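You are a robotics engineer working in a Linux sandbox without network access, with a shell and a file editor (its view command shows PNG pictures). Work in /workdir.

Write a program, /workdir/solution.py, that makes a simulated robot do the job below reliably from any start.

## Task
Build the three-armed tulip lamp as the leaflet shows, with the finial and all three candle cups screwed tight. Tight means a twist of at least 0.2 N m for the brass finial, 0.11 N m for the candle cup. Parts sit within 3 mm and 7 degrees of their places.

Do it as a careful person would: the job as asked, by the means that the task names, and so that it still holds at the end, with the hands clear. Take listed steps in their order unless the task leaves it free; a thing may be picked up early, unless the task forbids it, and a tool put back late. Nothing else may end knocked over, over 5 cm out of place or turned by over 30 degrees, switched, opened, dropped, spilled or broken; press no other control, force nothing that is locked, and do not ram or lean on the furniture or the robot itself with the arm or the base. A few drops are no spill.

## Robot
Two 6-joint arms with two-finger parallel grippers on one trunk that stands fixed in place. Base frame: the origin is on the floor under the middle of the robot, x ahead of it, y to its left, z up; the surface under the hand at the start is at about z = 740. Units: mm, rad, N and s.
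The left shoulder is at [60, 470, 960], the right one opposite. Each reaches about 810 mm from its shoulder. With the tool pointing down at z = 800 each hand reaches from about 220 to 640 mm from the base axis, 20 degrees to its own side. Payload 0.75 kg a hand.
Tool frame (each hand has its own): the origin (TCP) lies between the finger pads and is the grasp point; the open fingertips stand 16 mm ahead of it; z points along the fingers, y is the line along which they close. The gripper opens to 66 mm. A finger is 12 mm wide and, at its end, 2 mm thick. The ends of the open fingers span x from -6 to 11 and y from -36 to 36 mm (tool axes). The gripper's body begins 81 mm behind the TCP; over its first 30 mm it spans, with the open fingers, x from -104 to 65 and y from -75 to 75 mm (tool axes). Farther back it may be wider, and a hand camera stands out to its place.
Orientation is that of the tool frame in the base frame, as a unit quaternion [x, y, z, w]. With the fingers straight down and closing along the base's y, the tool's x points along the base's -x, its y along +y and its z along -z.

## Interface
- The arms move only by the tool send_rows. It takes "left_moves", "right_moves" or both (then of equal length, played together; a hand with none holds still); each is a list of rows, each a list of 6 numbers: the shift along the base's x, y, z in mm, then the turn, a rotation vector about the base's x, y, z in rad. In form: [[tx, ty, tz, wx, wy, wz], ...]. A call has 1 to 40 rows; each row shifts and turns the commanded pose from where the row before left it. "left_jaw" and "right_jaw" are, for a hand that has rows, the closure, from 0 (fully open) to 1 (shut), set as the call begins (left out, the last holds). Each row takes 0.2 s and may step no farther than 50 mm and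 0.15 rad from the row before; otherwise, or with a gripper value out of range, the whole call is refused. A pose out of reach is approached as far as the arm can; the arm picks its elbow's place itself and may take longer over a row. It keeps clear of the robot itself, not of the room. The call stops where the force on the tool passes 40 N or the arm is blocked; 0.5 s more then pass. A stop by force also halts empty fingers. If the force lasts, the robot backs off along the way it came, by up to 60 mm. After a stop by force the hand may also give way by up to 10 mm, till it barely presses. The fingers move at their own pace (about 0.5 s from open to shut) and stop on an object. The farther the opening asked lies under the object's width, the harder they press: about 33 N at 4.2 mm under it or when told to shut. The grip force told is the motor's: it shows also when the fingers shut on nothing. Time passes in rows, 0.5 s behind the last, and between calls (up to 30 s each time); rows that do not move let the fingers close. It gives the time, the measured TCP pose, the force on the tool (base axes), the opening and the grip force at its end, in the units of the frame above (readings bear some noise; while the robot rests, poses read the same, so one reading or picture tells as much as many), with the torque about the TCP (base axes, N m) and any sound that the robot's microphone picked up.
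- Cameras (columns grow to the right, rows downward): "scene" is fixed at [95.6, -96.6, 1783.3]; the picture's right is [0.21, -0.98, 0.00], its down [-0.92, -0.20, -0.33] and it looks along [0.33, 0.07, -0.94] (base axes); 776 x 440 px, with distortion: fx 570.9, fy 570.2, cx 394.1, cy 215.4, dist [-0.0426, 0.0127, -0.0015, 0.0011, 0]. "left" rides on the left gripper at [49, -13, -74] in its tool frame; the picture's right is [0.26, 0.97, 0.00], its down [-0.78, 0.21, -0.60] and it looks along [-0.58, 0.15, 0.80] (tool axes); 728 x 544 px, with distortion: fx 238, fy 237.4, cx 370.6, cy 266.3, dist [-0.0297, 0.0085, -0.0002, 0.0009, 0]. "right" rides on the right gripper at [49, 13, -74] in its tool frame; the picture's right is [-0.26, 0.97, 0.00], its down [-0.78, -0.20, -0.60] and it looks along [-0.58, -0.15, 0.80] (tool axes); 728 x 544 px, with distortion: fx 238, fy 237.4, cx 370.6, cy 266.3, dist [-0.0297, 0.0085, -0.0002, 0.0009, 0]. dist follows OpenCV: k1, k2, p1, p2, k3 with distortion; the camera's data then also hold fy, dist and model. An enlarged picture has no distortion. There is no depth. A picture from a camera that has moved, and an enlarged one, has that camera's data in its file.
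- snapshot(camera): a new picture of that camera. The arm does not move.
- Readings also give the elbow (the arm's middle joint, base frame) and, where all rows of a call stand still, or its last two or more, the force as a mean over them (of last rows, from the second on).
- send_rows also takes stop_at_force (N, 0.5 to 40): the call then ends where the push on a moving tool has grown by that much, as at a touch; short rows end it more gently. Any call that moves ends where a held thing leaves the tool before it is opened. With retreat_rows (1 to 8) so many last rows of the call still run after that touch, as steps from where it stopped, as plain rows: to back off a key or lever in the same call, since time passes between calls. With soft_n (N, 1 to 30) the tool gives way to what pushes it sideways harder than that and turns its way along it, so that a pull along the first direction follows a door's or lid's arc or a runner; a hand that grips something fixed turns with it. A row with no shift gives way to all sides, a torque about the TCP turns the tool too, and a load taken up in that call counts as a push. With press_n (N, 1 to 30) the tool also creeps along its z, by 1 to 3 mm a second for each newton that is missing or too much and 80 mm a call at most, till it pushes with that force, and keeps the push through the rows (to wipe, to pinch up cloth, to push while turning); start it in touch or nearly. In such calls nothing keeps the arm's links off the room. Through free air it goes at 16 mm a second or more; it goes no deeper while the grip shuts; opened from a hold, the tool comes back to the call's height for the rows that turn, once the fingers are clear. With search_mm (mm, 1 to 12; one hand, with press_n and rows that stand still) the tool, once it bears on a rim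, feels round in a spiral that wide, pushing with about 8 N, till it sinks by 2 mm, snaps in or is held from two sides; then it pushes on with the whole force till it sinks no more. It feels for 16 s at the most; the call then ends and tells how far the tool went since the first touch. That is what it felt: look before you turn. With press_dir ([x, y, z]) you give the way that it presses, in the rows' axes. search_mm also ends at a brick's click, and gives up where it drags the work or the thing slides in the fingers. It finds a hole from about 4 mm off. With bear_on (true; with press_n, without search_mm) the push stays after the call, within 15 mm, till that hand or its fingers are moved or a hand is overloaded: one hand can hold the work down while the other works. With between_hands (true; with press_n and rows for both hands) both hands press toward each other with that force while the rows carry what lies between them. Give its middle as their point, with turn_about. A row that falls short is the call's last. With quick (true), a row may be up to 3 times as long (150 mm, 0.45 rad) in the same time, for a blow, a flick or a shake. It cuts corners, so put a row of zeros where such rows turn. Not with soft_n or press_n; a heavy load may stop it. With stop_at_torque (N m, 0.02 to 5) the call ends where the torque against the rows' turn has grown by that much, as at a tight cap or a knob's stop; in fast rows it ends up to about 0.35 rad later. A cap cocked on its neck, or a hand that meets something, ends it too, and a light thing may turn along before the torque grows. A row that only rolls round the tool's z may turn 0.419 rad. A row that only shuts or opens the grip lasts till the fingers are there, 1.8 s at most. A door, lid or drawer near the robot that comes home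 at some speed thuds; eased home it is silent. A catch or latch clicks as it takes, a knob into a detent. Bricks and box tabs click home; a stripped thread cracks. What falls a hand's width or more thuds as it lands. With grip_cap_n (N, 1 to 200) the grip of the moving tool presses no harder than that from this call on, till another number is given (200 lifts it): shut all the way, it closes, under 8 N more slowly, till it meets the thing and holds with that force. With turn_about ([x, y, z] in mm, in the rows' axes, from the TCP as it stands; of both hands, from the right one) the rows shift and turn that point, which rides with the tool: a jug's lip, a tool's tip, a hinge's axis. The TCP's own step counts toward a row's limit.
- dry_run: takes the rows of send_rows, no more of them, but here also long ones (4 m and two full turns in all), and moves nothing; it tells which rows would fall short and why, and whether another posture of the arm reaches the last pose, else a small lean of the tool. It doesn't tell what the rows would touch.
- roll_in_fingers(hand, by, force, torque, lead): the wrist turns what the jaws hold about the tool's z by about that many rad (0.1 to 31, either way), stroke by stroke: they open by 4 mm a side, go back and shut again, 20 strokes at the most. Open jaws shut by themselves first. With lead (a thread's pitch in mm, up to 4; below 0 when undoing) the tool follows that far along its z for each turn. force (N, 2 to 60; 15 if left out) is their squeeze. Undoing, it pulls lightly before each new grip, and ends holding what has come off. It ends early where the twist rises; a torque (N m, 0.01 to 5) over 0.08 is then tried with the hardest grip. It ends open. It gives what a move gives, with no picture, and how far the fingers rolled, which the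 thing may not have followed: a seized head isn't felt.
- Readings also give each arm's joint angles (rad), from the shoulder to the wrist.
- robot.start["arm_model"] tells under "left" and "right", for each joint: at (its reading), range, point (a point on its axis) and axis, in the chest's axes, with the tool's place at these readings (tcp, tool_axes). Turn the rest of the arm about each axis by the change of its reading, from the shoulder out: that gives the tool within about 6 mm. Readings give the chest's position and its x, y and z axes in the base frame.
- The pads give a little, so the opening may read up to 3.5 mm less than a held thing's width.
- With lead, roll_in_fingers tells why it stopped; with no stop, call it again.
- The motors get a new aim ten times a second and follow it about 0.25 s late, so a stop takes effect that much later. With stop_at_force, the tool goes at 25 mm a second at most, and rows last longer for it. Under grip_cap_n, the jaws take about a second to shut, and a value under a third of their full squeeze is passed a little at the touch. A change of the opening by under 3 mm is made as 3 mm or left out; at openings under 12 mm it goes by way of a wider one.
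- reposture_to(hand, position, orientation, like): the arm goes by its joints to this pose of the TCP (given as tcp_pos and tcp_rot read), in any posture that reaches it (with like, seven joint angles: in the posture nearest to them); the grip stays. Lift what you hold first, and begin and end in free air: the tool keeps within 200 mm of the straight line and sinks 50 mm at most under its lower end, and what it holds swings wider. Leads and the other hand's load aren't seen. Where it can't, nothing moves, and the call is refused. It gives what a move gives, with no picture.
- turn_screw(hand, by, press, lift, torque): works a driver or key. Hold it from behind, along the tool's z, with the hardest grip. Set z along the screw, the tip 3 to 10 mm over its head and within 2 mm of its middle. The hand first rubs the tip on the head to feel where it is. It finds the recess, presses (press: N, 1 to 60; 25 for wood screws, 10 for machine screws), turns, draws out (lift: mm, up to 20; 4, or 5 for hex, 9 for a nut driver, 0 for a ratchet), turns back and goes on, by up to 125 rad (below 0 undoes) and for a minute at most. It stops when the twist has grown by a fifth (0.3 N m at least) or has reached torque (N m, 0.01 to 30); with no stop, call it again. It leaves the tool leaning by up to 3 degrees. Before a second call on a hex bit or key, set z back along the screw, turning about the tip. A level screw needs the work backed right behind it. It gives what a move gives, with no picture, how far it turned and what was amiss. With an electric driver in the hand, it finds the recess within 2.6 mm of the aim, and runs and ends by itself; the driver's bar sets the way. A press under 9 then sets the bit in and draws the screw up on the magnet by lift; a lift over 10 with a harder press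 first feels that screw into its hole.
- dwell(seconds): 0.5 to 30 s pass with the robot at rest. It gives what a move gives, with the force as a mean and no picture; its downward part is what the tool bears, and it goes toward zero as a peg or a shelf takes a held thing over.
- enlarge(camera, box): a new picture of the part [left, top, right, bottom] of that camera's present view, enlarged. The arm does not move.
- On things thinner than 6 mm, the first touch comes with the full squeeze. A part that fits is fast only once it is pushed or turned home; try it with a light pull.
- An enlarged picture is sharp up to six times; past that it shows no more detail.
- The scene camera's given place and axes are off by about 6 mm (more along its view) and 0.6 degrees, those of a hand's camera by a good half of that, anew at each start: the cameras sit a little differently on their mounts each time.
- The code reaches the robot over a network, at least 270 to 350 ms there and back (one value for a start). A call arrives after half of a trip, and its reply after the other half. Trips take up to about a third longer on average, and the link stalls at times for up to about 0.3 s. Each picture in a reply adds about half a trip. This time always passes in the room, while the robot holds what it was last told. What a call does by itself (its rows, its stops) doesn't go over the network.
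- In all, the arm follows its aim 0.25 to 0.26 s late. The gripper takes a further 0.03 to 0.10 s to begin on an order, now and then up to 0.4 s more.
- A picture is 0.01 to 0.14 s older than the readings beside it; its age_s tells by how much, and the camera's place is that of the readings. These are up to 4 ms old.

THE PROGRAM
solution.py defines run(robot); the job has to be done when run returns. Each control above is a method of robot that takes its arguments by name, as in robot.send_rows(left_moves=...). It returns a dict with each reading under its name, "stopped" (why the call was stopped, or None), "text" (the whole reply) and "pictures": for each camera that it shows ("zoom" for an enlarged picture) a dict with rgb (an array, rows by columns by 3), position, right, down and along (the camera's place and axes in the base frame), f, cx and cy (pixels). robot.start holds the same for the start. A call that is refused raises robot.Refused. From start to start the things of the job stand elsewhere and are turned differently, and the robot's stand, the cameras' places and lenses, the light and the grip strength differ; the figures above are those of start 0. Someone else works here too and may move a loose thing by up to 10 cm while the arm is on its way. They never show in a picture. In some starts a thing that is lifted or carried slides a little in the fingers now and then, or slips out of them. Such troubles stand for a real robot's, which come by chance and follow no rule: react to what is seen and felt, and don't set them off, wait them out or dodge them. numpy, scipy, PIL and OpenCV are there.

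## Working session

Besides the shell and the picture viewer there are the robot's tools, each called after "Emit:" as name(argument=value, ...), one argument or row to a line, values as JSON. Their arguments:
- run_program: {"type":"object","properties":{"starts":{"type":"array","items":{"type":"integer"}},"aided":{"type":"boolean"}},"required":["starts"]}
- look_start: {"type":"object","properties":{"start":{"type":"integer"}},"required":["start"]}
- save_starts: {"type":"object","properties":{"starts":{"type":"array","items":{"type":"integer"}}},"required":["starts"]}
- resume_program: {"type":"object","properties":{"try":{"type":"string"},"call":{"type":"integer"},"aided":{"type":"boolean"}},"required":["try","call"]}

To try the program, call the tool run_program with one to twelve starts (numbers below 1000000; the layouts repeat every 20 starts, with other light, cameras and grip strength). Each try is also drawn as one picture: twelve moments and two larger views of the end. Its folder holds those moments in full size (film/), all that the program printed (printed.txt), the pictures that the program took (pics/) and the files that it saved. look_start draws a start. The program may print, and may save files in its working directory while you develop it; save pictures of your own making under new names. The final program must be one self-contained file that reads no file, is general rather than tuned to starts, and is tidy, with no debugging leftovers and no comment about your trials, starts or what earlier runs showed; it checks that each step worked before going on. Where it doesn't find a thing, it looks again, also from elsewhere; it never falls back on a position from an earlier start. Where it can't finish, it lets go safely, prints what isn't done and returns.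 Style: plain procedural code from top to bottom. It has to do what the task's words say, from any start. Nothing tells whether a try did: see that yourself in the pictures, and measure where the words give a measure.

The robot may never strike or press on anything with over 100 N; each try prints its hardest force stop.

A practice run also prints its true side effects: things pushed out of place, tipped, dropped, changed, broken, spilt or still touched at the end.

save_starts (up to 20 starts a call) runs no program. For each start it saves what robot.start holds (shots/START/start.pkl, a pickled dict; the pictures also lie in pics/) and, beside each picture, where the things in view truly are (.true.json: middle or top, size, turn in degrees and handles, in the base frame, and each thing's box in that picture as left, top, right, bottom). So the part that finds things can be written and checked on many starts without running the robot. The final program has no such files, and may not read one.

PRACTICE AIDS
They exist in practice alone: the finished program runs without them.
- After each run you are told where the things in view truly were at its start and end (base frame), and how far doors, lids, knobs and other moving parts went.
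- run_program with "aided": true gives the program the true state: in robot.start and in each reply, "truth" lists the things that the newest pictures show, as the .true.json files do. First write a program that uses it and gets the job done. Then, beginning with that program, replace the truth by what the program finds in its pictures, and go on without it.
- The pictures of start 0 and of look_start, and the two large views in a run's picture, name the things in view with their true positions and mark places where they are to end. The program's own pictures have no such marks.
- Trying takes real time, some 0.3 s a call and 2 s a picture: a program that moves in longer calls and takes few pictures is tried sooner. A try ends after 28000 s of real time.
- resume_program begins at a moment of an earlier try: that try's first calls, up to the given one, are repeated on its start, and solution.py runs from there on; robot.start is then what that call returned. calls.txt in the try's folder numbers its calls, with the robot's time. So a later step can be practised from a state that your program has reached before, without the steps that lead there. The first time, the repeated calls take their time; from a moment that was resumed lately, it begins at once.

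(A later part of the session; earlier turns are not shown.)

```bash
cd /workdir; cat src/f_see.py
```

```text
# ---------------------------------------------------------------- keeping track of the things
# One Kalman filter holds the errors of both arms and the poses of all things, so that every
# picture places what it shows and calibrates the arm that took it. A thing is 'loose' on the
# table, 'built' into the lamp, or 'held'; the pose of a held thing is given in the tool's frame.
# A part that is taken out of its rack leaves a thing in the state 'rack' behind.

ARM_SPREAD = np.array([0.012, 0.015, 0.015, 0.05, 0.06, 0.07, 15, 15, 15, 0.8, 0.8, 0.8, 0.003, 0.003, 0.003])
PLATFORM = ((-200, -620, 700), (170, 620, 826))
WORK_AREA = np.array([(180, -760), (760, 520)])


def new_world(robot):
    hands = {side: new_hand(robot, side, slice(15 * i, 15 * i + 15)) for i, side in enumerate(('left', 'right'))}
    doubt = np.diag(np.tile(ARM_SPREAD, 2) ** 2)
    for hand in hands.values():
        G = np.zeros((3, 30))
        G[:, hand['slot']] = error_steps(hand)[:3]
        doubt -= doubt @ G.T @ np.linalg.solve(G @ doubt @ G.T + 6 ** 2 * np.eye(3), G @ doubt)
    return dict(hands=hands, doubt=doubt, things=[], site=None, turn='right', shifts=0)


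def error_steps(hand):
    """How each of the arm's errors moves its tool."""
    T, J = forward(hand, hand['q'] + hand['error'][:6])
    return np.hstack([J, np.eye(6)[:, :3], both(T)])


def camera_pose(hand, tool=None):
    return (tool_pose(hand) if tool is None else tool) @ hand['mount']


def things_of(world, state, kind=None):
    return [thing for thing in world['things'] if thing['state'] == state and kind in (None, thing['kind'])]


def known(world, thing):
    return any(thing is other for other in world['things'])


def standing(world):
    return things_of(world, 'loose') + things_of(world, 'built')


def fallen(T):
    return lean_of(T) > 0.4


def in_rack(thing):
    return thing['kind'] in RACKS and not fallen(thing['pose']) and abs(thing['pose'][2, 3] - RACKS[thing['kind']][0]) < 3.5


def cloud_of(thing):
    return carry(thing['pose'], PARTS[thing['kind']]['cloud'])


def middle_of(thing):
    return carry(thing['pose'], PARTS[thing['kind']]['middle'])


def enter(world, kind, state, T, spread, base=None):
    """Adds a thing that is known to within spread, either by itself or on a base that it moves with."""
    doubt, n = world['doubt'], len(world['doubt'])
    G = np.zeros((6, n))
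    if base is not None:
        G[:, base['slot']] = lever(base['pose'][:3, 3], T[:3, 3])
    world['doubt'] = np.block([[doubt, doubt @ G.T], [G @ doubt, G @ doubt @ G.T + np.diag(np.square(spread))]])
    thing = dict(kind=kind, state=state, pose=T, slot=slice(n, n + 6))
    world['things'].append(thing)
    return thing


def forget(world, thing):
    world['things'] = [other for other in world['things'] if other is not thing]
    gone = thing['slot']
    world['doubt'] = np.delete(np.delete(world['doubt'], gone, 0), gone, 1)
    for other in world['things']:
        if other['slot'].start > gone.start:
            other['slot'] = slice(other['slot'].start - 6, other['slot'].stop - 6)


def loosen(world, things, spread, about):
    """These things may have shifted and turned together about a point, by about spread."""
    G = np.zeros((len(world['doubt']), 6))
    for thing in things:
        G[thing['slot']] = lever(about, thing['pose'][:3, 3])
    world['doubt'] = world['doubt'] + G @ np.diag(np.square(spread)) @ G.T


def racks(world, kind=None):
    """The corners of the racks' blocks, each with the pose that it stands in."""
    stands = things_of(world, 'rack', kind) + [thing for thing in things_of(world, 'loose', kind) if in_rack(thing)]
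    return [(P, thing['pose']) for thing in stands for P in RACKS[thing['kind']][1]]


def scenery(world, hand, tool=None, without=None):
    """Everything that may hide a thing from this hand's camera, in that camera's frame."""
    back, to_tool = inv(camera_pose(hand, tool)), inv(hand['mount'])
    items = finger_items(hand['width'], to_tool)
    items += [(hull(P), 'wood', back @ T) for P, T in racks(world) + [(corners(*PLATFORM), pose())]]
    placed = [(thing, back @ thing['pose']) for thing in standing(world)]
    if hand['held']:
        placed.append((hand['held'], to_tool @ hand['held']['pose']))
    return items + [(s, m, T) for thing, T in placed if thing is not without for s, m, _ in PARTS[thing['kind']]['items']]


def photograph(world, hand, points=None, margin=10.0):
    """A new view: the whole picture, or enlarged around these points of the room."""
    robot, side = hand['robot'], hand['side']
    if points is None:
        picture = robot.snapshot(camera=side)['pictures'][side]
    else:
        lens, C = hand['lens'], carry(inv(camera_pose(hand)), points)
        uv = np.clip(project(lens, C), 0, lens['size'])
        scale = lens['f'] / max(np.median(C[:, 2]), 40)
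        part_of = np.clip(((np.ptp(uv, axis=0) + 2 * margin * scale) / lens['size']).max(), max(0.2, scale / 7), 0.9)
        size = np.rint(part_of * lens['size'])
        corner = np.clip(np.rint((uv.min(0) + uv.max(0) - size) / 2), 0, lens['size'] - size)
        picture = robot.enlarge(camera=side, box=[int(v) for v in np.r_[corner, corner + size]])['pictures']['zoom']
    view = view_of(picture, hand['gains'])
    hand['q'] = inverse(hand, view['told'] @ inv(hand['told_mount']), hand['q'])[0]
    keep = np.exp(-np.linalg.norm((hand['q'] - hand['seen_at']) * (1, 1, 1, 0.5, 0.5, 0.3)))
    hand['seen_at'] = hand['q']
    rest = slice(hand['slot'].start + 9, hand['slot'].stop)
    hand['error'][9:] *= keep
    world['doubt'][rest] *= keep
    world['doubt'][:, rest] *= keep
    world['doubt'][rest, rest] += (1 - keep ** 2) * np.diag(ARM_SPREAD[9:] ** 2)
    return view


def find_mount(hand, views):
    """The camera's true place on the gripper, from where it sees the fingers."""
    told, doubt = inv(hand['told_mount']), np.diag(np.square([3, 3, 4.5, 0.007, 0.007, 0.007]))
    results = [refine(view, finger_items(hand['width']), told, (), told, doubt, (16, 12, 8, 6, 4, 2, 1.3, 1)) for view in views]
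    hand['mount'] = inv(max(results, key=lambda result: result['share'])['pose'])


def fit_noise(view, T, part):
    """What a fit of a part at the pose T is off by even in a perfect picture."""
    at = carry(T, part['middle'])
    along, distance = unit(at) @ T[:3, :3], np.linalg.norm(at)
    pixel = distance / view['f']
    blur = 0.06 + 0.3 * pixel
    noise = np.diag(np.square([blur] * 3 + [0.005 + 0.7 * blur / part['radius']] * 3))
    noise[:3, :3] += np.outer(along, along) * (distance * (0.002 + (0.02 + 0.9 * pixel) / part['radius'])) ** 2
    return lever(part['middle'], np.zeros(3)) @ noise @ lever(part['middle'], np.zeros(3)).T


def match(world, hand, view, thing):
    """Fits a thing near where it is expected in the view."""
    part, T = PARTS[thing['kind']], thing['pose']
    expected = inv(hand['mount'] if thing['state'] == 'held' else camera_pose(hand)) @ T
    G = np.zeros((6, len(world['doubt'])))
    G[:, thing['slot']] = np.eye(6)
    if thing['state'] != 'held':
        G[:, hand['slot']] = -lever(tool_pose(hand)[:3, 3], T[:3, 3]) @ error_steps(hand)
    G = both(T).T @ G
    doubt = G @ world['doubt'] @ G.T + fit_noise(view, expected, part)
    result = best_fit(view, part['items'], part['middle'], expected, doubt, scenery(world, hand, without=thing))
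    return dict(result, G=G, doubt=doubt)


def learn(world, result):
    hold = np.linalg.inv(result['doubt'])
    spread = world['doubt'] @ result['G'].T
    change = spread @ hold @ result['step']
    world['doubt'] -= spread @ (hold - hold @ np.linalg.solve(result['information'] + hold, hold)) @ spread.T
    world['doubt'] = (world['doubt'] + world['doubt'].T) / 2
    for hand in world['hands'].values():
        hand['error'] += change[hand['slot']]
    for thing in world['things']:
        thing['pose'] = moved(thing['pose'], change[thing['slot']])


def observe(world, hand, view, thing, least=0.4):
    """Looks for a thing where it is expected and learns from it; tells whether it is there."""
    result = match(world, hand, view, thing)
    found = result['count'] >= 30 and result['share'] >= least and result['surprise'] < 6
    if found:
        learn(world, result)
    return found


def observe_moved(world, hand, view, thing, along, spread, about, least=0.35):
    """Like observe, for a thing that has most likely stayed put but may have moved by spread, along with others."""
    before, still = world['doubt'], match(world, hand, view, thing)
    loosen(world, along, spread, about)
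    result = match(world, hand, view, thing)
    if result['share'] < still['share'] + 0.03 + 0.03 * result['surprise'] and still['surprise'] < 3.5:
        world['doubt'], result = before, still
    if result['count'] < 30 or result['share'] < least or result['surprise'] > 6:
        world['doubt'] = before
        return False
    learn(world, result)
    return True


def visible(world, hand, view, thing, tool=None):
    """The share of a thing's outline that is neither hidden nor outside the picture."""
    items, T = PARTS[thing['kind']]['items'], inv(camera_pose(hand, tool)) @ thing['pose']
    if carry(T, PARTS[thing['kind']]['middle'])[2] < 40:
        return 0.0
    seen = sum(len(X) for _, X, _, _ in drawn(view, items, T, scenery(world, hand, tool, thing)))
    return seen and seen / sum(len(X) for _, X, _, _ in drawn(dict(view, f=1.0, centre=view['size'] / 2), items, T))


def review(world, hand, view):
    """Checks the things nearby against a whole picture, and forgets loose ones that are gone."""
    eye = camera_pose(hand)[:3, 3]
    for thing in sorted(standing(world), key=lambda thing: np.linalg.norm(middle_of(thing) - eye)):
        if np.linalg.norm(middle_of(thing) - eye) < 380 and visible(world, hand, view, thing) > 0.7:
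            if not observe(world, hand, view, thing, 0.3) and thing['state'] == 'loose':
                forget(world, thing)


def missing(world, kind):
    return PARTS[kind]['count'] - sum(thing['kind'] == kind and thing['state'] != 'rack' for thing in world['things'])


def resting(kind, R=np.eye(3)):
    """The pose of a part that rests on the table, turned by R, with its middle over the origin."""
    part = PARTS[kind]
    return pose(np.r_[-(R @ part['middle'])[:2], TABLE - (part['cloud'] @ R[2]).min()], R)


def loose_spread(kind, T):
    """How well the pose T of a loose part is known from a rough guess."""
    if fallen(T):
        return 20, 20, 1.5, 0.05, 0.05, 0.2
    give = 0.02 if kind in RACKS else 0.002
    return 20, 20, 0.5 if kind in RACKS else 0.1, give, give, 0.2 if PARTS[kind]['period'] else 0.001


def guesses(world, hand, view, kind, stance, way):
    """Poses of a part that rests in this stance near where a line of sight points, each after its score."""
    part, camera, others = PARTS[kind], camera_pose(hand), scenery(world, hand)
    way, centre = camera[:3, :3] @ way, carry(stance, part['middle'])
    distance = (centre[2] - camera[2, 3]) / min(way[2], -0.01)
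    at = camera[:3, 3] + distance * way
    if way[2] > -0.55 or distance > 420 or (at[:2] < WORK_AREA[0]).any() or (at[:2] > WORK_AREA[1]).any():
        return []
    radius = np.linalg.norm((carry(stance, part['cloud']) - centre)[:, :2], axis=1).max()
    out = []
    for yaw in np.arange(0, (part['period'] or 0.1) if abs(stance[2, 2]) > 0.99 else 2 * np.pi, deg(15)):
        T = inv(camera) @ upright(*at, yaw) @ pose(-centre) @ stance
        for score, T in slide(view, part['items'], T, others, (12 + radius) * view['f'] / distance):
            middle = carry(camera @ T, part['middle']) - camera[:3, 3]
            middle = camera[:3, 3] + middle * (at[2] - camera[2, 3]) / middle[2]
            out.append((score, kind, upright(*middle, yaw) @ pose(-centre) @ stance))
    return [guess for guess in sorted(out, key=lambda guess: -guess[0])[:2] if guess[0] > 0.4 and vacant(world, *guess[1:])]


def stances(world, kind):
    """The ways in which a loose part may rest; once the work has begun, it may also have fallen over."""
    usual = pose((0, 0, RACKS[kind][0])) if kind in RACKS else resting(kind)
    return [usual] + [resting(kind, R) for R in PARTS[kind]['falls'] if world['site']]


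def confirm(world, hand, view, candidates):
    """Tries candidates against an enlarged picture and takes the best for a new thing if it fits well."""
    plausible = []
    for _, kind, T in candidates:
        thing = enter(world, kind, 'loose', T, loose_spread(kind, T))
        result = match(world, hand, view, thing)
        if result['share'] > 0.3 and visible(world, hand, view, thing) > 0.6:
            middle = middle_of(thing)
            thing['pose'] = upright(*middle, T[2, :3] @ result['step'][3:]) @ pose(-middle) @ T
            plausible.append(thing)
        forget(world, thing)
    if not plausible:
        return
    close, best = photograph(world, hand, np.vstack([cloud_of(thing) for thing in plausible]), 20), (0.43, None)
    for guess in plausible:
        kind, T = guess['kind'], guess['pose']
        thing = enter(world, kind, 'loose', T, loose_spread(kind, T))
        result = match(world, hand, close, thing)
        forget(world, thing)
        score = result['share'] - 0.04 * fallen(T)
        if result['surprise'] < 5 and score > best[0] and vacant(world, kind, camera_pose(hand) @ result['pose']):
            best = score, kind, T, result
    if best[1]:
        enter(world, best[1], 'loose', best[2], loose_spread(*best[1:3]))
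        learn(world, best[3])


def search(world, hand, view, kinds):
    """Looks in a whole picture for missing parts, wherever their colour shows and no known thing explains it."""
    for material in dict.fromkeys(PARTS[kind]['material'] for kind in kinds if missing(world, kind)):
        like = cv2.GaussianBlur(likeness(view, material), (0, 0), 4)
        seeds = np.argwhere((like == ndimage.maximum_filter(like, 25)) & (like > 0.4))
        mass = cv2.GaussianBlur(like, (0, 0), 15)
        used, tried = [], []
        for seed in seeds[np.argsort(-mass[tuple(seeds.T)])]:
            way = unit(ray(view, seed[::-1]))
            if any(np.linalg.norm(seed - other) < 14 for other in used):
                continue
            used.append(seed)
            if blocked(np.zeros((1, 3)), way[None], solids_of(scenery(world, hand)), 5, 600, 0)[0]:
                continue
            candidates = [guess for kind in kinds if PARTS[kind]['material'] == material and missing(world, kind)
                          for stance in stances(world, kind) for guess in guesses(world, hand, view, kind, stance, way)]
            candidates = [(score, kind, T) for score, kind, T in sorted(candidates, key=lambda guess: -guess[0])[:6 if world['site'] else 3]
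                          if not any(kind == k and np.linalg.norm(difference(T, at) * SCALE / (1, 1, 1, 1, 1, 4)) < 8 for _, k, at in tried)]
            tried += candidates
            confirm(world, hand, view, candidates)


def vacant(world, kind, T):
    """Whether there is room for a part at the pose T among the known things."""
    middle = carry(T, PARTS[kind]['middle'])
    return all(np.linalg.norm(cloud_of(thing) - middle, axis=1).min() > 14 and np.linalg.norm((middle_of(thing) - middle)[:2]) > 22
               for thing in standing(world) if thing['pose'][2, 3] < TABLE + 60)
```

```bash
cd /workdir; cat src/z_dev.py mkres.py; cat ctx.sh wq.py tq.py; ls runs | tail -20
```

```text
# ================================================================ development only
import pickle as _pk, time as _tm, os as _os, traceback as _tb
_D = dict(n=0, t=0.0, shots=0, log=None, sheet=[])
def _p(*a):
    if _D['log'] is None: _D['log'] = open('dev.txt', 'w')
    print('[%d %.0fs]' % (_D['n'], _D['t']), *a, file=_D['log'], flush=True)
def _f(v, n=1): return '(' + ' '.join('%.*f' % (n, x) for x in np.ravel(v)) + ')'
def _s(v): return _f(v[:3], 2) + _f(np.array(v[3:]) * 1000, 0)
def _truth(truth):
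    known = _D.setdefault('truth', [])
    for t in truth:
        same = [k for k in known if k['name'] == t['name'] and not k.get('used')]
        k = min(same, key=lambda k: np.linalg.norm(np.subtract(k['centre'], t['centre'])), default=None)
        if k is None or np.linalg.norm(np.subtract(k['centre'], t['centre'])) > 2.5 or abs(k['tilt'] - t['tilt']) > 2 or ('foot' in t['name'] and abs(k['yaw'] - t['yaw']) > 1.5):
            if k is not None or _D['n'] > 60: _p('      TRUTH', t['name'], _f(t['centre'], 0), 'yaw', t['yaw'], 'tilt', t['tilt'])
            if k is not None and ('foot' in t['name'] or np.linalg.norm(np.subtract(k['centre'], t['centre'])) < 40): known.remove(k)
            known.append(dict(t))
class _Log:
    def __init__(s, robot):
        s._r = robot; s.start = robot.start; s.Refused = robot.Refused; s.f = open('log.pkl', 'wb')
    def __getattr__(s, name):
        fn = getattr(s._r, name)
        def call(**kw):
            _D['n'] += 1
            r = fn(**kw); _D['t'] = r.get('t', _D['t'])
            if name in ('snapshot', 'enlarge'): _D['pics'] = _D.get('pics', 0) + 1
            _pk.dump((_D['n'], name, kw, {k: v for k, v in r.items() if k != 'pictures'}), s.f); s.f.flush()
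            if r.get('truth'): _truth(r['truth'])
            odd = [k for k in r if ' ' in k and 'allow a turn' not in k and 'joint' not in k and 'chest' not in k and 'mean force' not in k and 'stops so far' not in k]
            if name == 'dry_run': _p('   dry', r['text'][:10], r['text'][25:100])
            elif r.get('stopped') and 'torque grew' not in r['stopped']: _p('REPLY', r['stopped'][:75])
            elif odd and name != 'enlarge' and not r.get('stopped'): _p('REPLY', str({k[:20]: r[k] for k in odd})[:130])
            return r
        return call
def _overlay(view, items, T, others, label):
    im = np.clip(view['image'][..., ::-1], 0, 255).astype(np.uint8)
    d = drawn(view, items, T, others)
    _D['shots'] += 1
    if not d: return
    uv = np.vstack([project(view, carry(T, X)) for _, X, _, _ in d])
    lo = np.maximum(uv.min(0) - 20, 0).astype(int); hi = np.minimum(uv.max(0) + 20, view['size']).astype(int)
    k = 400 / (hi - lo).max(); im = cv2.resize(im[lo[1]:hi[1], lo[0]:hi[0]], None, fx=k, fy=k, interpolation=cv2.INTER_CUBIC)
    for m, X, N, outer in d:
        uv = project(view, carry(T, X)); o, s = edges_across(view, m, uv, unit((N @ T[:3, :3].T)[:, :2]), outer, 3)
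        for p, g in zip(uv, (s * np.exp(-0.5 * (o / 1.2) ** 2)).max(1)):
            cv2.circle(im, tuple(int(x) for x in np.rint(((p - lo + 0.5) * k - 0.5) * 16)), 15, (255, 0, 0) if g > 0.2 else (0, 0, 255), -1, cv2.LINE_AA, 4)
    out = np.zeros((400, 400, 3), np.uint8); im = im[::-1, ::-1][:400, :400]; out[:im.shape[0], :im.shape[1]] = im
    cv2.putText(out, label, (2, 13), 0, 0.45, (0, 255, 255), 1)
    _os.makedirs('fits', exist_ok=True)
    cv2.imwrite('fits/%04d_%s.jpg' % (_D['shots'], '_'.join(label.split()[:2])), out)
_view_of = view_of
def view_of(picture, gains):
    return dict(_view_of(picture, gains), index=_D.get('pics', 0), gains=gains)
_scenery = scenery
def scenery(world, hand, tool=None, without=None):
    _D['scene'] = (dict(things=[t if t is not without else dict(t, state='rack') for t in world['things'] if t is not without or t['state'] == 'loose' and in_rack(t)]),
                   dict(hand, robot=None, held=None if hand['held'] is without else hand['held']))
    return _scenery(world, hand, tool, without)
_best_fit = best_fit
def best_fit(view, items, middle, expected, doubt, others):
    r = _best_fit(view, items, middle, expected, doubt, others)
    kind = next((k for k in PARTS if PARTS[k]['items'] is items), '?')
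    import sys
    who = sys._getframe(1).f_code.co_name
    if who == 'match': who = sys._getframe(2).f_code.co_name
    if who.startswith('observe'): who = sys._getframe(3).f_code.co_name
    label = '%d %s %s z%.1f sh%.2f n%d su%.1f' % (_D['n'], kind, who, view['f'] / 238, r['share'], r['count'], r['surprise'])
    _p('   fit#%d' % (_D['shots'] + 1), label, _s(r['step']))
    _overlay(view, items, r['pose'], others, label)
    if 'ff' not in _D: _D['ff'] = open('fits.pkl', 'wb')
    _pk.dump(dict(no=_D['shots'], label=label, kind=kind, who=who, index=view['index'], gains=view['gains'], expected=expected, doubt=doubt, scene=_D['scene'], result=r), _D['ff']); _D['ff'].flush()
    return r
_follow = follow
def follow(hand, path, free=True, rest=1):
    _follow(hand, path, free, rest)
    T = tool_pose(hand, path[-1])
    _p('  move', hand['side'][0], len(path), 'free' if free else 'touch', _f(T[:3, 3]), 'miss', _s(step_between(tool_pose(hand), T)), 'F', _f(hand.get('force', [0]), 0))
_take_reading = take_reading
def take_reading(hand, reply):
    _take_reading(hand, reply); hand['force'] = reply[hand['side'] + '_ft_force']
def report(world):
    for hand in world['hands'].values():
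        _p(hand['side'], 'error', _f(hand['error'][:6] * 1000, 0), _f(hand['error'][6:9]), _s(hand['error'][9:]), 'friction', _f(hand['friction'], 2), 'mount', _s(difference(hand['told_mount'], hand['mount'])))
    for t in world['things']:
        _p(t['kind'], t['state'], _f(middle_of(t)), 'z %.1f yaw %.0f lean %.1f' % (t['pose'][2, 3], np.degrees(yaw_of(t['pose'])), np.degrees(lean_of(t['pose']))))
    print('missing', {k: missing(world, k) for k in PARTS if missing(world, k)}, 't', _D['t'], 'calls', _D['n'], 'cpu', round(_tm.process_time()))
def _save(world, tag):
    w = dict(world, hands={s: dict(h, robot=None) for s, h in world['hands'].items()})
    _pk.dump(w, open('state_%04d_%s.pkl' % (_D['n'], tag), 'wb'))
def _wrap(name, after=None, before=None):
    fn = globals()[name]
    def w(*a, **k):
        b = before(*a, **k) if before else None
        r = fn(*a, **k)
        if after: after(r, b, *a, **k)
        return r
    globals()[name] = w
class Trouble(Exception):
    def __init__(s, text): super().__init__(text); _p('TROUBLE', text)
_wrap('lower', lambda r, b, *a: _D.update(reached=r))
_wrap('press_in', lambda r, b, world, hand, branch, T: _p('REACHED', hand['held']['kind'], branch, '%.1f' % _D['reached'], r, _s(difference(seat_of(world, hand['held']['kind'], branch), tool_pose(hand) @ hand['held']['pose']))))
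_wrap('roll', lambda r, b, hand, *a, **k: _D.setdefault('felt', []).append(hand['twist'] - 0.035) or _D.update(rolled=hand['q'][5] - b), lambda hand, *a, **k: hand['q'][5])
_wrap('tighten', lambda r, b, hand, *a: _p('TIGHTEN', r, _f(_D['felt'][:-1], 2), 'turned %.3f' % (hand['q'][5] - b)), lambda hand, *a: _D.update(felt=[]) or hand['q'][5])
_wrap('stroke', lambda r, b, world, hand, thing, slowly: _p('STROKE', thing['kind'], r, '%.2f' % _D['rolled'], 'twist %.2f' % hand['twist'], _f(off_seat(world, thing['kind'], thing['branch'], thing['pose']))))
_wrap('inspect', lambda r, b, world, hand, thing, *a: _p('BUILT', thing['kind'], thing['branch'], r, thing.get('sound'), _s(difference(seat_of(world, thing['kind'], thing['branch']), thing['pose']))))
_wrap('leave_on_lamp', lambda r, b, world, hand, branch: _save(world, 'in_%s%d' % (r['kind'], branch)))
_wrap('mount', lambda r, b, world, kind, branch: _save(world, 'done_%s%d' % (kind, branch)))
_wrap('lift', lambda r, b, world, hand: _save(world, 'lifted_%s' % hand['held']['kind']))
_wrap('place_foot', lambda r, b, world: _save(world, 'done_foot'))
_wrap('take_stock', lambda r, b, world: (_save(world, 'survey'), report(world), _p('SITE', _f(world['site'], 2))))
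_wrap('recover', None, lambda world, n: _save(world, 'recover%d' % n))
_wrap('withdraw', lambda r, b, world: report(world))
_wrap('choose_grip', lambda r, b, world, hand, thing, *a: _p('GRIP', hand['side'], thing['kind'], _f(middle_of(thing), 0), 'lean %.0f' % np.degrees(lean_of(thing['pose'])), r and ('cost %.1f tool lean %.0f' % (r['cost'], 180 - np.degrees(lean_of(thing['pose'] @ r['pose'])))), 'cpu %.1f' % (_tm.process_time() - b)), lambda *a: _tm.process_time())
_wrap('shift_lamp', None, lambda world, shift, angle: _p('SHIFT', _f(shift), '%.0f' % np.degrees(angle)))
_wrap('put_down', lambda r, b, *a: _p('PUT', r['kind'], _f(middle_of(r), 0), 'lean %.0f' % np.degrees(lean_of(r['pose']))))
_wrap('confirm', lambda r, n, world, *a: [_p('FOUND', t['kind'], _f(middle_of(t), 0), 'lean %.0f' % np.degrees(lean_of(t['pose']))) for t in world['things'][n:] if world['site']], lambda world, *a: len(world['things']))
def _resumed(world): build(world); withdraw(world)
_run = run
def run(robot):
    try:
        if robot.start['t'] > 1:
            import base64
            _D['n'], world = _pk.loads(base64.b64decode(_RESUME)); r = _Log(robot)
            for h in world['hands'].values(): h['robot'] = r
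            _resumed(world)
        else:
            _run(_Log(robot))
    except Exception:
        _p(_tb.format_exc()); print(_tb.format_exc()[-700:])
# usage: mkres.py RUN START TAG [extra.py]  -> builds solution.py with the state embedded; prints the call number
import sys,glob,pickle,base64,os
from tools import rundir
d=rundir((int(sys.argv[1]),int(sys.argv[2])))
f=sorted(glob.glob(d+'/state_*%s*.pkl'%sys.argv[3]))[-1]
n=int(os.path.basename(f).split('_')[1])
open('src/resume_state.py','w').write('\n_RESUME = %r\n'%base64.b64encode(pickle.dumps((n,pickle.load(open(f,'rb'))))).decode()+(open('src/'+sys.argv[4]).read() if len(sys.argv)>4 else ''))
os.system('./build.sh resume_state.py')
print(f,n); os.system('grep -n "" %s/calls.txt | sed -n "%d,%dp" | cut -c1-120'%(d,n-1,n+2))
#!/bin/sh
# ctx.sh RUN START A B [pattern]
awk -F'[][ ]' -v a=$3 -v b=$4 '$2>=a && $2<=b' runs/$(printf %03d $1)_start$2/dev.txt | grep -E "${5:-.}" | sed 's/  */ /g; s/^\[\([0-9]*\) [0-9]*s\]/\1/' | cut -c1-${W:-125}
import sys
from tools import *
L=load((int(sys.argv[1]),int(sys.argv[2])));a,b=int(sys.argv[3]),int(sys.argv[4])
for n,name,kw,r in L:
    if a<=n<=b:
        s='left' if 'left_moves' in kw or kw.get('camera')=='left' else 'right'
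        print(n,name[:6],s[0],{k:v for k,v in kw.items() if 'moves' not in k and k!='camera'},len(kw.get(s+'_moves',[])),r.get(s+'_tcp_pos'),'w',r.get(s+'_grip_width'),'g',r.get(s+'_grip_force'),'F',r.get(s+'_ft_force'),(r.get('stopped') or '')[:40])
import sys
from tools import *
run,st,a,b=map(int,sys.argv[1:5]); names=sys.argv[5:] or ['foot','finial']
side='right'
for n,name,kw,r in load((run,st)):
    if a<=n<=b and name=='send_rows':
        side='right' if 'right_moves' in kw else 'left'
        R=Rot.from_quat(r[side+'_tcp_rot']).as_matrix(); rows=np.array(kw[side+'_moves']).sum(0)
        t=[(x['name'].split()[-1],[int(v) for v in x['centre']],int(x['yaw']),x['tilt']) for x in r.get('truth',[]) if any(k in x['name'] for k in names) and np.linalg.norm(np.subtract(x['centre'],r[side+'_tcp_pos']))<150]
        print(n,'roll %.3f dz %.1f q6 %.3f tq %.2f w %.1f F %.0f'%(rows[3:]@R[:,2],rows[2],r[side+'_joint angles'][6],-np.array(r[side+'_wrist_torque'])@R[:,2],r[side+'_grip_width'],r[side+'_grip_force']),r[side+'_tcp_pos'],*t)
019_start9
020_start0
020_start3
020_start9
021_start1
021_start10
021_start11
021_start12
021_start2
021_start4
021_start5
021_start6
021_start7
021_start8
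022_start1
022_start12
022_start2
022_start4
022_start8
022_start9
```

```bash
cd /workdir; grep -E "TROUBLE|REACHED arm|BUILT arm|GRIP|PUT|SHIFT|SITE|REPLY" runs/022_start9/dev.txt | cut -c1-140 | head -70; echo; grep -E "TROUBLE" runs/022_start12/dev.txt
```

```text
[51 121s] SITE (265.00 -35.00 0.26)
[54 131s] GRIP left pan (268 43 746) lean 0 cost 0.0 tool lean 0 cpu 1.8
[98 220s] PUT pan (403 314 746) lean 0
[101 229s] GRIP right foot (414 -82 806) lean 0 cost 0.0 tool lean 0 cpu 0.3
[129 284s] GRIP right bead (255 -271 754) lean 0 cost 0.0 tool lean 0 cpu 2.7
[187 388s] GRIP right hub (216 -377 756) lean 0 cost 1.7 tool lean 20 cpu 0.5
[240 494s] GRIP right finial (273 -460 764) lean 0 cost 0.0 tool lean 0 cpu 1.3
[393 818s] GRIP left arm (265 164 781) lean 1 cost 0.9 tool lean 9 cpu 0.3
[413 854s] TROUBLE the arm is held so that it cannot be put in its place
[418 867s] TROUBLE the arm is held so that it cannot be put in its place
[445 926s] PUT arm (265 164 782) lean 1
[451 938s] GRIP left arm (265 164 782) lean 0 cost 0.9 tool lean 10 cpu 0.3
[487 1011s] REACHED arm 1 6.8 True (0.42 0.78 6.70)(-8 58 4)
[494 1020s] BUILT arm 1 True False (0.29 0.28 6.73)(-4 36 3)
[496 1022s] GRIP left arm (250 -93 859) lean 2 cost 0.9 tool lean 8 cpu 0.1
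[527 1078s] BUILT arm 1 True False (0.37 0.54 5.30)(-6 41 19)
[529 1080s] GRIP left arm (251 -94 857) lean 2 cost 0.9 tool lean 8 cpu 0.1
[559 1133s] BUILT arm 1 True False (0.17 -0.06 3.81)(-3 30 14)
[559 1133s] TROUBLE the arm does not sit in its place
[566 1144s] BUILT arm 1 True False (0.25 0.04 3.45)(-2 27 11)
[569 1148s] BUILT arm 1 True False (0.30 0.07 3.37)(-1 26 10)
[572 1150s] GRIP left arm (251 -94 856) lean 2 cost 0.9 tool lean 8 cpu 0.1
[598 1196s] BUILT arm 1 True False (0.40 0.35 3.61)(-5 28 18)
[600 1199s] GRIP left arm (251 -94 856) lean 2 cost 0.9 tool lean 8 cpu 0.1
[626 1243s] BUILT arm 1 True False (0.32 0.35 3.83)(-4 26 19)
[626 1243s] TROUBLE the arm does not sit in its place
[633 1255s] BUILT arm 1 True False (0.67 0.36 2.72)(-4 22 16)
[636 1258s] BUILT arm 1 True False (0.74 0.33 2.64)(-4 21 15)
[638 1261s] GRIP left arm (251 -94 855) lean 1 cost 0.9 tool lean 9 cpu 0.2
[664 1304s] BUILT arm 1 True True (1.01 0.11 0.40)(2 3 3)
[667 1306s] GRIP left arm (320 164 781) lean 1 cost 0.0 tool lean 1 cpu 0.2
[706 1386s] REACHED arm 2 0.7 True (-0.21 -0.71 0.52)(-2 4 -1)
[712 1396s] BUILT arm 2 True True (0.18 0.04 0.02)(2 6 -0)
[725 1400s] GRIP left arm (210 165 782) lean 1 cost 14.0 tool lean 1 cpu 1.0
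[762 1474s] REACHED arm 0 0.9 True (-0.25 0.17 1.09)(2 3 3)
[769 1483s] BUILT arm 0 True True (0.18 0.01 0.04)(4 2 3)
[772 1486s] GRIP left pan (419 161 746) lean 0 cost 1.7 tool lean 20 cpu 2.6
[823 1585s] GRIP left pan (404 313 746) lean 0 cost 0.9 tool lean 10 cpu 2.0
[876 1692s] GRIP left pan (294 314 746) lean 0 cost 0.0 tool lean 0 cpu 1.2
[919 1777s] GRIP right cup (366 -208 759) lean 0 cost 0.0 tool lean 0 cpu 1.6
[1045 2044s] BUILT arm 2 True True (-0.02 -0.04 0.13)(-1 15 4)
[1047 2046s] GRIP right cup (336 -385 759) lean 0 cost 0.0 tool lean 0 cpu 1.1
[1172 2306s] BUILT arm 0 True True (0.01 0.14 0.33)(5 12 3)
[1174 2308s] GRIP right cup (400 -402 759) lean 0 cost 0.0 tool lean 0 cpu 0.9
[1297 2562s] BUILT arm 1 True True (0.71 0.03 0.94)(-0 11 -1)
[1301 2570s] GRIP left candle (479 118 780) lean 0 cost 2.6 tool lean 30 cpu 3.1
[1361 2682s] GRIP left candle (480 178 780) lean 0 cost 0.9 tool lean 10 cpu 2.5
[1408 2777s] GRIP left candle (481 238 780) lean 0 cost 0.0 tool lean 0 cpu 1.8
[1459 2878s] GRIP right shade (520 -276 790) lean 0 cost 1.7 tool lean 20 cpu 1.7
[1519 2994s] GRIP right shade (417 -322 790) lean 0 cost 1.7 tool lean 20 cpu 2.2
[1584 3125s] GRIP right shade (405 -497 790) lean 0 cost 0.0 tool lean 0 cpu 1.1
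[1647 3259s] BUILT arm 1 True True (0.51 0.02 0.85)(-1 12 -1)
[1649 3267s] BUILT arm 2 True True (0.07 0.02 0.14)(-1 14 4)
[1651 3274s] BUILT arm 0 True True (0.09 0.11 0.32)(4 12 5)

[57 132s] TROUBLE the pan is no longer where it was
[766 1547s] TROUBLE the pan has not stayed where it was put
```

```bash
cd /workdir; W=150 ./ctx.sh 22 9 393 418; echo; W=150 ./ctx.sh 22 9 470 527
```

```text
393 dry every row 
393 GRIP left arm (265 164 781) lean 1 cost 0.9 tool lean 9 cpu 0.3
395 dry every row 
396 move l 25 free (264.8 194.7 845.0) miss (-0.49 -0.75 1.05)(4 3 -2) F (2 -1 6)
397 fit#254 397 arm review z1.0 sh0.79 n292 su0.6 (0.57 -0.03 -0.60)(2 -3 -4)
397 fit#255 397 arm review z1.0 sh0.83 n293 su0.8 (0.52 0.45 -0.74)(-7 -3 -2)
397 fit#256 397 pan review z1.0 sh0.79 n414 su0.6 (0.56 0.05 -0.68)(-1 -2 1)
397 fit#257 397 candle review z1.0 sh0.49 n160 su0.6 (-0.27 0.48 0.40)(3 5 0)
397 fit#258 397 finial review z1.0 sh0.71 n139 su1.1 (-0.94 0.27 -0.39)(-12 2 2)
397 fit#259 397 hub review z1.0 sh0.68 n345 su1.1 (-2.78 2.72 -0.45)(-3 -9 -4)
397 fit#260 397 foot review z1.0 sh0.66 n515 su1.5 (-0.91 -4.47 -1.08)(-12 -3 -0)
398 fit#261 398 arm reach_for z3.0 sh0.81 n288 su1.2 (-0.64 0.06 1.11)(-1 4 -1)
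400 dry every row 
401 move l 5 free (264.8 194.7 837.1) miss (-0.13 -0.87 -0.36)(-2 2 2) F (1 -1 6)
402 move l 5 free (264.8 194.7 816.8) miss (-0.49 0.37 -0.29)(-0 3 4) F (2 -3 7)
403 move l 3 free (264.8 194.7 810.8) miss (-0.09 -1.18 1.39)(-5 3 1) F (3 -0 5)
404 move l 3 free (264.8 194.7 804.8) miss (0.24 -1.42 -0.34)(-7 0 -3) F (0 -0 5)
405 move l 3 free (264.8 194.7 799.8) miss (-0.16 -1.18 -0.69)(-6 1 -6) F (2 -1 6)
406 move l 3 free (264.8 194.7 794.8) miss (-0.40 0.64 0.12)(4 -1 -0) F (1 -3 6)
409 fit#262 409 arm check_grip z2.4 sh0.60 n222 su1.8 (0.38 0.27 0.85)(6 -2 -0)
409 fit#263 409 arm check_grip z2.4 sh0.61 n226 su0.6 (0.34 0.29 0.92)(7 -1 0)
410 TRUTH lamp arm (265 165 792) yaw -90.0 tilt 0
410 move l 4 touch (264.4 195.4 804.5) miss (-0.24 0.54 0.19)(2 2 -3) F (3 -3 -10)
411 TRUTH lamp arm (264 164 793) yaw -89.0 tilt 5
411 move l 4 touch (264.4 195.4 814.5) miss (0.88 -0.69 0.95)(-2 -3 -2) F (-0 -0 -11)
412 TRUTH lamp arm (263 165 805) yaw -89.0 tilt 5
412 move l 4 touch (264.4 195.4 826.5) miss (1.28 -1.90 1.34)(-5 -6 -4) F (-2 2 -11)
413 fit#264 413 arm check_grip z2.4 sh0.26 n238 su1.1 (0.38 0.16 -0.15)(-1 2 1)
413 fit#265 413 arm check_grip z2.4 sh0.54 n274 su2.8 (3.04 0.69 -5.56)(46 96 3)
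413 TROUBLE the arm is held so that it cannot be put in its place
415 TRUTH lamp arm (262 167 834) yaw -89.0 tilt 5
415 move l 6 touch (264.0 196.9 856.0) miss (1.98 -2.02 1.07)(-6 -7 -3) F (-2 1 -11)
416 fit#266 416 pan review z1.0 sh0.78 n421 su0.5 (0.61 0.16 -0.39)(2 -2 0)
416 fit#267 416 candle review z1.0 sh0.54 n158 su0.6 (-0.12 0.24 0.11)(4 13 0)
417 TRUTH lamp arm (284 -64 991) yaw -59.0 tilt 2
417 move l 32 free (264.7 -34.8 1009.7) miss (0.84 -0.73 2.20)(-13 -1 -0) F (-6 15 -6)
418 fit#268 418 foot find_lamp z1.0 sh0.62 n171 su0.8 (0.51 -1.21 0.10)(-3 -2 -0)
418 fit#269 418 foot find_lamp z1.0 sh0.62 n173 su0.2 (0.42 -1.87 -0.28)(1 -1 0)
418 fit#270 418 hub find_lamp z1.0 sh0.65 n419 su1.9 (-0.24 0.83 -0.50)(2 -9 -17)
418 fit#271 418 hub find_lamp z1.0 sh0.65 n420 su1.4 (-0.25 0.85 -0.54)(3 -10 -19)
418 TROUBLE the arm is held so that it cannot be put in its place

470 TRUTH lamp arm (263 167 813) yaw -90.0 tilt 0
470 move l 4 touch (264.3 196.1 826.9) miss (1.13 -0.62 0.87)(-0 -3 -9) F (2 -0 -11)
471 fit#296 471 arm check_grip z2.4 sh0.56 n238 su1.2 (0.54 0.20 -0.34)(6 2 -1)
471 fit#297 471 arm check_grip z2.4 sh0.55 n244 su0.6 (0.63 0.24 -0.39)(8 2 -1)
472 dry every row 
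473 TRUTH lamp arm (227 -85 894) yaw -104.0 tilt 0
473 move l 33 free (233.1 -55.9 906.9) miss (0.96 -0.93 0.60)(0 -4 -3) F (2 -4 4)
474 fit#298 474 arm check_grip z2.4 sh0.73 n241 su0.9 (0.42 0.11 -0.24)(4 1 0)
474 fit#299 474 arm check_grip z2.4 sh0.73 n246 su0.4 (0.47 0.13 -0.24)(5 2 1)
475 fit#300 475 hub look_at_lamp z2.7 sh0.62 n413 su2.5 (-0.25 -0.02 0.52)(7 -11 -16)
475 fit#301 475 hub look_at_lamp z2.7 sh0.61 n413 su1.7 (-0.25 -0.03 0.55)(7 -11 -16)
476 TRUTH lamp arm (250 -91 894) yaw -105.0 tilt 0
476 move l 9 free (257.3 -62.2 908.9) miss (1.79 -0.66 2.08)(-6 -0 4) F (-10 23 -4)
477 TRUTH lamp arm (253 -92 891) yaw -105.0 tilt 0
477 move l 2 free (257.3 -62.2 903.4) miss (-0.66 0.17 -0.01)(0 3 2) F (1 -4 4)
478 TRUTH lamp arm (253 -92 885) yaw -105.0 tilt 0
478 move l 3 free (257.3 -62.2 897.4) miss (-1.02 0.47 -0.21)(-1 2 -0) F (2 -3 4)
479 TRUTH lamp arm (252 -94 882) yaw -104.0 tilt 0
479 move l 3 free (257.3 -62.2 892.4) miss (0.00 1.85 -1.80)(8 -1 -3) F (1 -3 5)
480 TRUTH lamp arm (252 -92 875) yaw -105.0 tilt 0
480 move l 3 free (257.3 -62.2 887.4) miss (0.08 0.43 0.21)(0 -2 -1) F (1 -5 4)
481 TRUTH lamp arm (252 -93 871) yaw -104.0 tilt 0
481 move l 3 touch (257.3 -62.2 881.7) miss (-0.31 0.68 -1.45)(2 -1 -3) F (2 -4 5)
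482 TRUTH lamp arm (253 -93 865) yaw -104.0 tilt 0
482 move l 3 touch (257.3 -62.2 876.2) miss (-0.36 1.07 -0.46)(2 -1 -4) F (3 -7 4)
483 move l 3 touch (257.3 -62.2 870.7) miss (-0.65 1.48 -4.20)(5 2 2) F (4 -10 11)
484 TRUTH lamp arm (253 -93 861) yaw -105.0 tilt 1
484 move l 4 touch (257.3 -62.2 865.2) miss (-0.75 1.79 -8.53)(11 5 2) F (6 -14 16)
485 move l 5 touch (257.3 -62.2 859.7) miss (-0.60 2.14 -13.63)(23 6 5) F (1 -1 14)
486 move l 7 touch (257.3 -62.2 854.2) miss (-0.63 2.31 -18.56)(26 8 1) F (-7 16 17)
487 fit#302 487 arm check_grip z2.4 sh0.40 n175 su1.9 (0.21 -0.01 -0.44)(-9 0 4)
487 fit#303 487 arm check_grip z2.4 sh0.82 n161 su1.2 (-1.12 -0.29 0.40)(-23 82 5)
487 REACHED arm 1 6.8 True (0.42 0.78 6.70)(-8 58 4)
488 TRUTH lamp arm (253 -94 859) yaw -104.0 tilt 4
490 move l 6 free (258.9 -65.3 916.5) miss (0.27 -0.81 -1.25)(2 -1 1) F (-2 3 -8)
492 dry every row 
493 move l 2 free (259.0 -65.1 925.1) miss (-0.03 -0.02 0.86)(2 0 -3) F (-1 3 -8)
494 fit#304 494 hub look_at_lamp z1.7 sh0.55 n296 su1.3 (-0.19 -0.45 -0.31)(-4 -3 13)
494 fit#305 494 hub look_at_lamp z1.7 sh0.56 n297 su0.6 (-0.20 -0.46 -0.30)(-4 -3 13)
494 fit#306 494 arm look_at_lamp z1.7 sh0.84 n268 su3.0 (1.04 0.45 -0.66)(-5 48 2)
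494 fit#307 494 arm look_at_lamp z1.7 sh0.84 n269 su1.4 (0.73 0.39 0.27)(-5 61 3)
494 BUILT arm 1 True False (0.29 0.28 6.73)(-4 36 3)
496 dry every row 
496 GRIP left arm (250 -93 859) lean 2 cost 0.9 tool lean 8 cpu 0.1
498 dry every row 
499 move l 10 free (257.7 -64.1 923.1) miss (-1.39 0.80 -3.73)(9 -1 -1) F (2 -5 6)
500 fit#308 500 finial review z1.0 sh0.40 n110 su0.5 (-0.47 0.02 0.76)(-1 3 -0)
500 fit#309 500 arm review z1.0 sh0.79 n273 su1.3 (0.87 -0.29 -0.91)(-3 9 1)
501 fit#310 501 arm reach_for z3.1 sh0.82 n273 su1.9 (0.05 0.09 0.75)(-1 19 -0)
503 dry every row 
504 move l 6 free (257.6 -64.6 914.8) miss (-1.40 1.48 -1.23)(-1 2 0) F (3 -6 6)
505 move l 5 free (257.6 -64.6 895.1) miss (-0.86 2.17 -0.34)(-1 2 -2) F (2 -5 6)
506 move l 4 free (257.6 -64.6 889.1) miss (-0.23 0.47 1.08)(2 2 -3) F (10 -25 0)
507 move l 2 free (257.6 -64.6 883.1) miss (-0.86 0.54 0.52)(-1 -2 -3) F (-1 3 2)
508 move l 3 free (257.6 -64.6 878.1) miss (-0.13 2.29 -3.85)(5 5 3) F (8 -21 2)
509 move l 3 free (257.6 -64.6 873.1) miss (0.81 0.60 -0.16)(4 2 2) F (-2 2 4)
510 move l 4 free (257.6 -64.6 890.1) miss (0.27 0.49 -2.05)(3 0 1) F (-3 6 -7)
511 move l 2 free (257.6 -64.6 889.1) miss (-0.69 0.12 -0.65)(1 3 0) F (2 -5 6)
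512 move l 3 free (257.6 -64.6 883.1) miss (0.29 -0.93 1.23)(0 -1 -2) F (3 -8 5)
513 move l 2 free (257.6 -64.6 878.1) miss (-0.36 0.88 -1.29)(7 1 6) F (-5 11 1)
514 move l 2 free (257.6 -64.6 873.1) miss (-0.19 -0.26 0.48)(-3 -2 6) F (0 -2 5)
517 move l 8 touch (257.7 -63.1 866.6) miss (-0.10 0.74 -4.76)(3 13 11) F (7 -18 2)
518 move l 4 touch (257.7 -63.1 861.1) miss (-0.18 1.34 -9.98)(10 10 7) F (-3 6 13)
519 move l 6 touch (257.7 -63.1 855.6) miss (-0.40 1.76 -15.43)(18 7 1) F (-2 6 19)
520 move l 8 touch (257.7 -63.1 850.1) miss (-0.72 2.39 -20.21)(27 7 -3) F (0 1 26)
523 move l 6 free (260.2 -65.0 909.8) miss (0.29 -0.48 1.95)(-5 -3 1) F (-1 2 -8)
525 dry every row 
526 move l 9 free (255.2 -84.2 915.4) miss (-1.81 -0.81 -0.50)(1 5 1) F (-8 23 -4)
527 fit#311 527 hub look_at_lamp z1.7 sh0.36 n192 su0.8 (-0.13 0.21 -0.91)(3 2 3)
527 fit#312 527 hub look_at_lamp z1.7 sh0.43 n194 su1.5 (-0.30 0.09 -1.41)(0 -8 31)
527 fit#313 527 arm look_at_lamp z1.7 sh0.74 n277 su4.3 (0.51 0.67 3.08)(-6 0 18)
527 fit#314 527 arm look_at_lamp z1.7 sh0.82 n279 su1.8 (0.37 0.59 5.39)(-6 43 20)
527 BUILT arm 1 True False (0.37 0.54 5.30)(-6 41 19)
```

```bash
cd /workdir; for d in runs/022_start* runs/021_start* runs/020_start*; do echo $d $(grep -E "REACHED arm" $d/dev.txt | awk '{print $6}' | tr '\n' ' '); done; grep -B9 "REACHED arm" runs/022_start4/dev.txt | grep -E "move|REACHED" | cut -c1-120
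```

```text
runs/022_start1 0.5 -0.1 0.3
runs/022_start12 0.4 -0.1 0.8
runs/022_start2 0.6 0.3 0.4
runs/022_start4 2.4 0.2 0.6
runs/022_start8 -0.1 0.2 0.8
runs/022_start9 6.8 0.7 0.9
runs/021_start1
runs/021_start10 -0.0 -0.2 18.2 -0.1
runs/021_start11 20.7 0.7 0.5 0.5
runs/021_start12 20.5 -0.3 20.6 0.9 0.5
runs/021_start2 -0.8 0.9 0.6
runs/021_start4
runs/021_start5 -1.0 0.1 -1.8
runs/021_start6 0.8 0.9 0.8
runs/021_start7 0.5 0.9 0.1
runs/021_start8 -0.6 -0.4 0.2
runs/020_start0 0.8 0.6 0.5
runs/020_start3 17.0 -0.2 -0.5 0.0
runs/020_start9 0.4 0.2 0.6
[424 877s]   move l 3 touch (261.5 -66.9 870.0) miss (-0.28 0.33 -1.75)(2 -0 3) F (0 -0 6)
[425 879s]   move l 3 touch (261.5 -66.9 864.5) miss (-0.52 0.71 -4.93)(5 3 2) F (1 2 8)
[426 882s]   move l 4 touch (261.5 -66.9 859.0) miss (-0.74 1.02 -9.84)(9 2 2) F (5 -10 18)
[427 884s]   move l 6 touch (261.5 -66.9 853.5) miss (-0.57 1.43 -15.05)(16 6 1) F (5 -6 21)
[428 888s]   move l 8 touch (261.5 -66.9 848.0) miss (-0.71 1.95 -20.01)(22 11 -1) F (-1 5 21)
[429 888s] REACHED arm 2 2.4 True (1.07 0.50 2.88)(1 20 5)
[500 1016s]   move l 2 touch (300.8 -35.1 874.4) miss (0.10 0.26 1.01)(3 0 2) F (0 1 4)
[501 1018s]   move l 2 touch (300.8 -35.1 868.9) miss (0.39 0.54 0.08)(3 0 3) F (0 -3 5)
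[502 1020s]   move l 2 touch (300.8 -35.1 863.4) miss (0.25 0.25 -1.90)(3 1 -0) F (-0 -2 8)
[503 1022s]   move l 3 touch (300.8 -35.1 857.9) miss (0.05 0.63 -7.21)(8 2 2) F (6 -14 17)
[504 1022s] REACHED arm 0 0.2 True (-0.16 -0.76 0.20)(-7 2 -2)
[547 1104s]   move l 3 touch (250.9 -18.7 877.4) miss (-0.23 0.12 0.40)(2 2 1) F (-1 2 2)
[548 1106s]   move l 2 touch (250.9 -18.7 871.9) miss (-0.56 1.02 0.26)(2 1 1) F (-0 -2 4)
[549 1108s]   move l 2 touch (250.9 -18.7 866.4) miss (-0.38 0.81 -0.34)(-1 1 -0) F (3 -6 7)
[550 1110s]   move l 3 touch (250.9 -18.7 860.9) miss (-0.59 0.98 -5.64)(4 2 -0) F (4 -10 17)
[551 1110s] REACHED arm 1 0.6 True (-0.22 0.31 1.10)(3 1 1)
```

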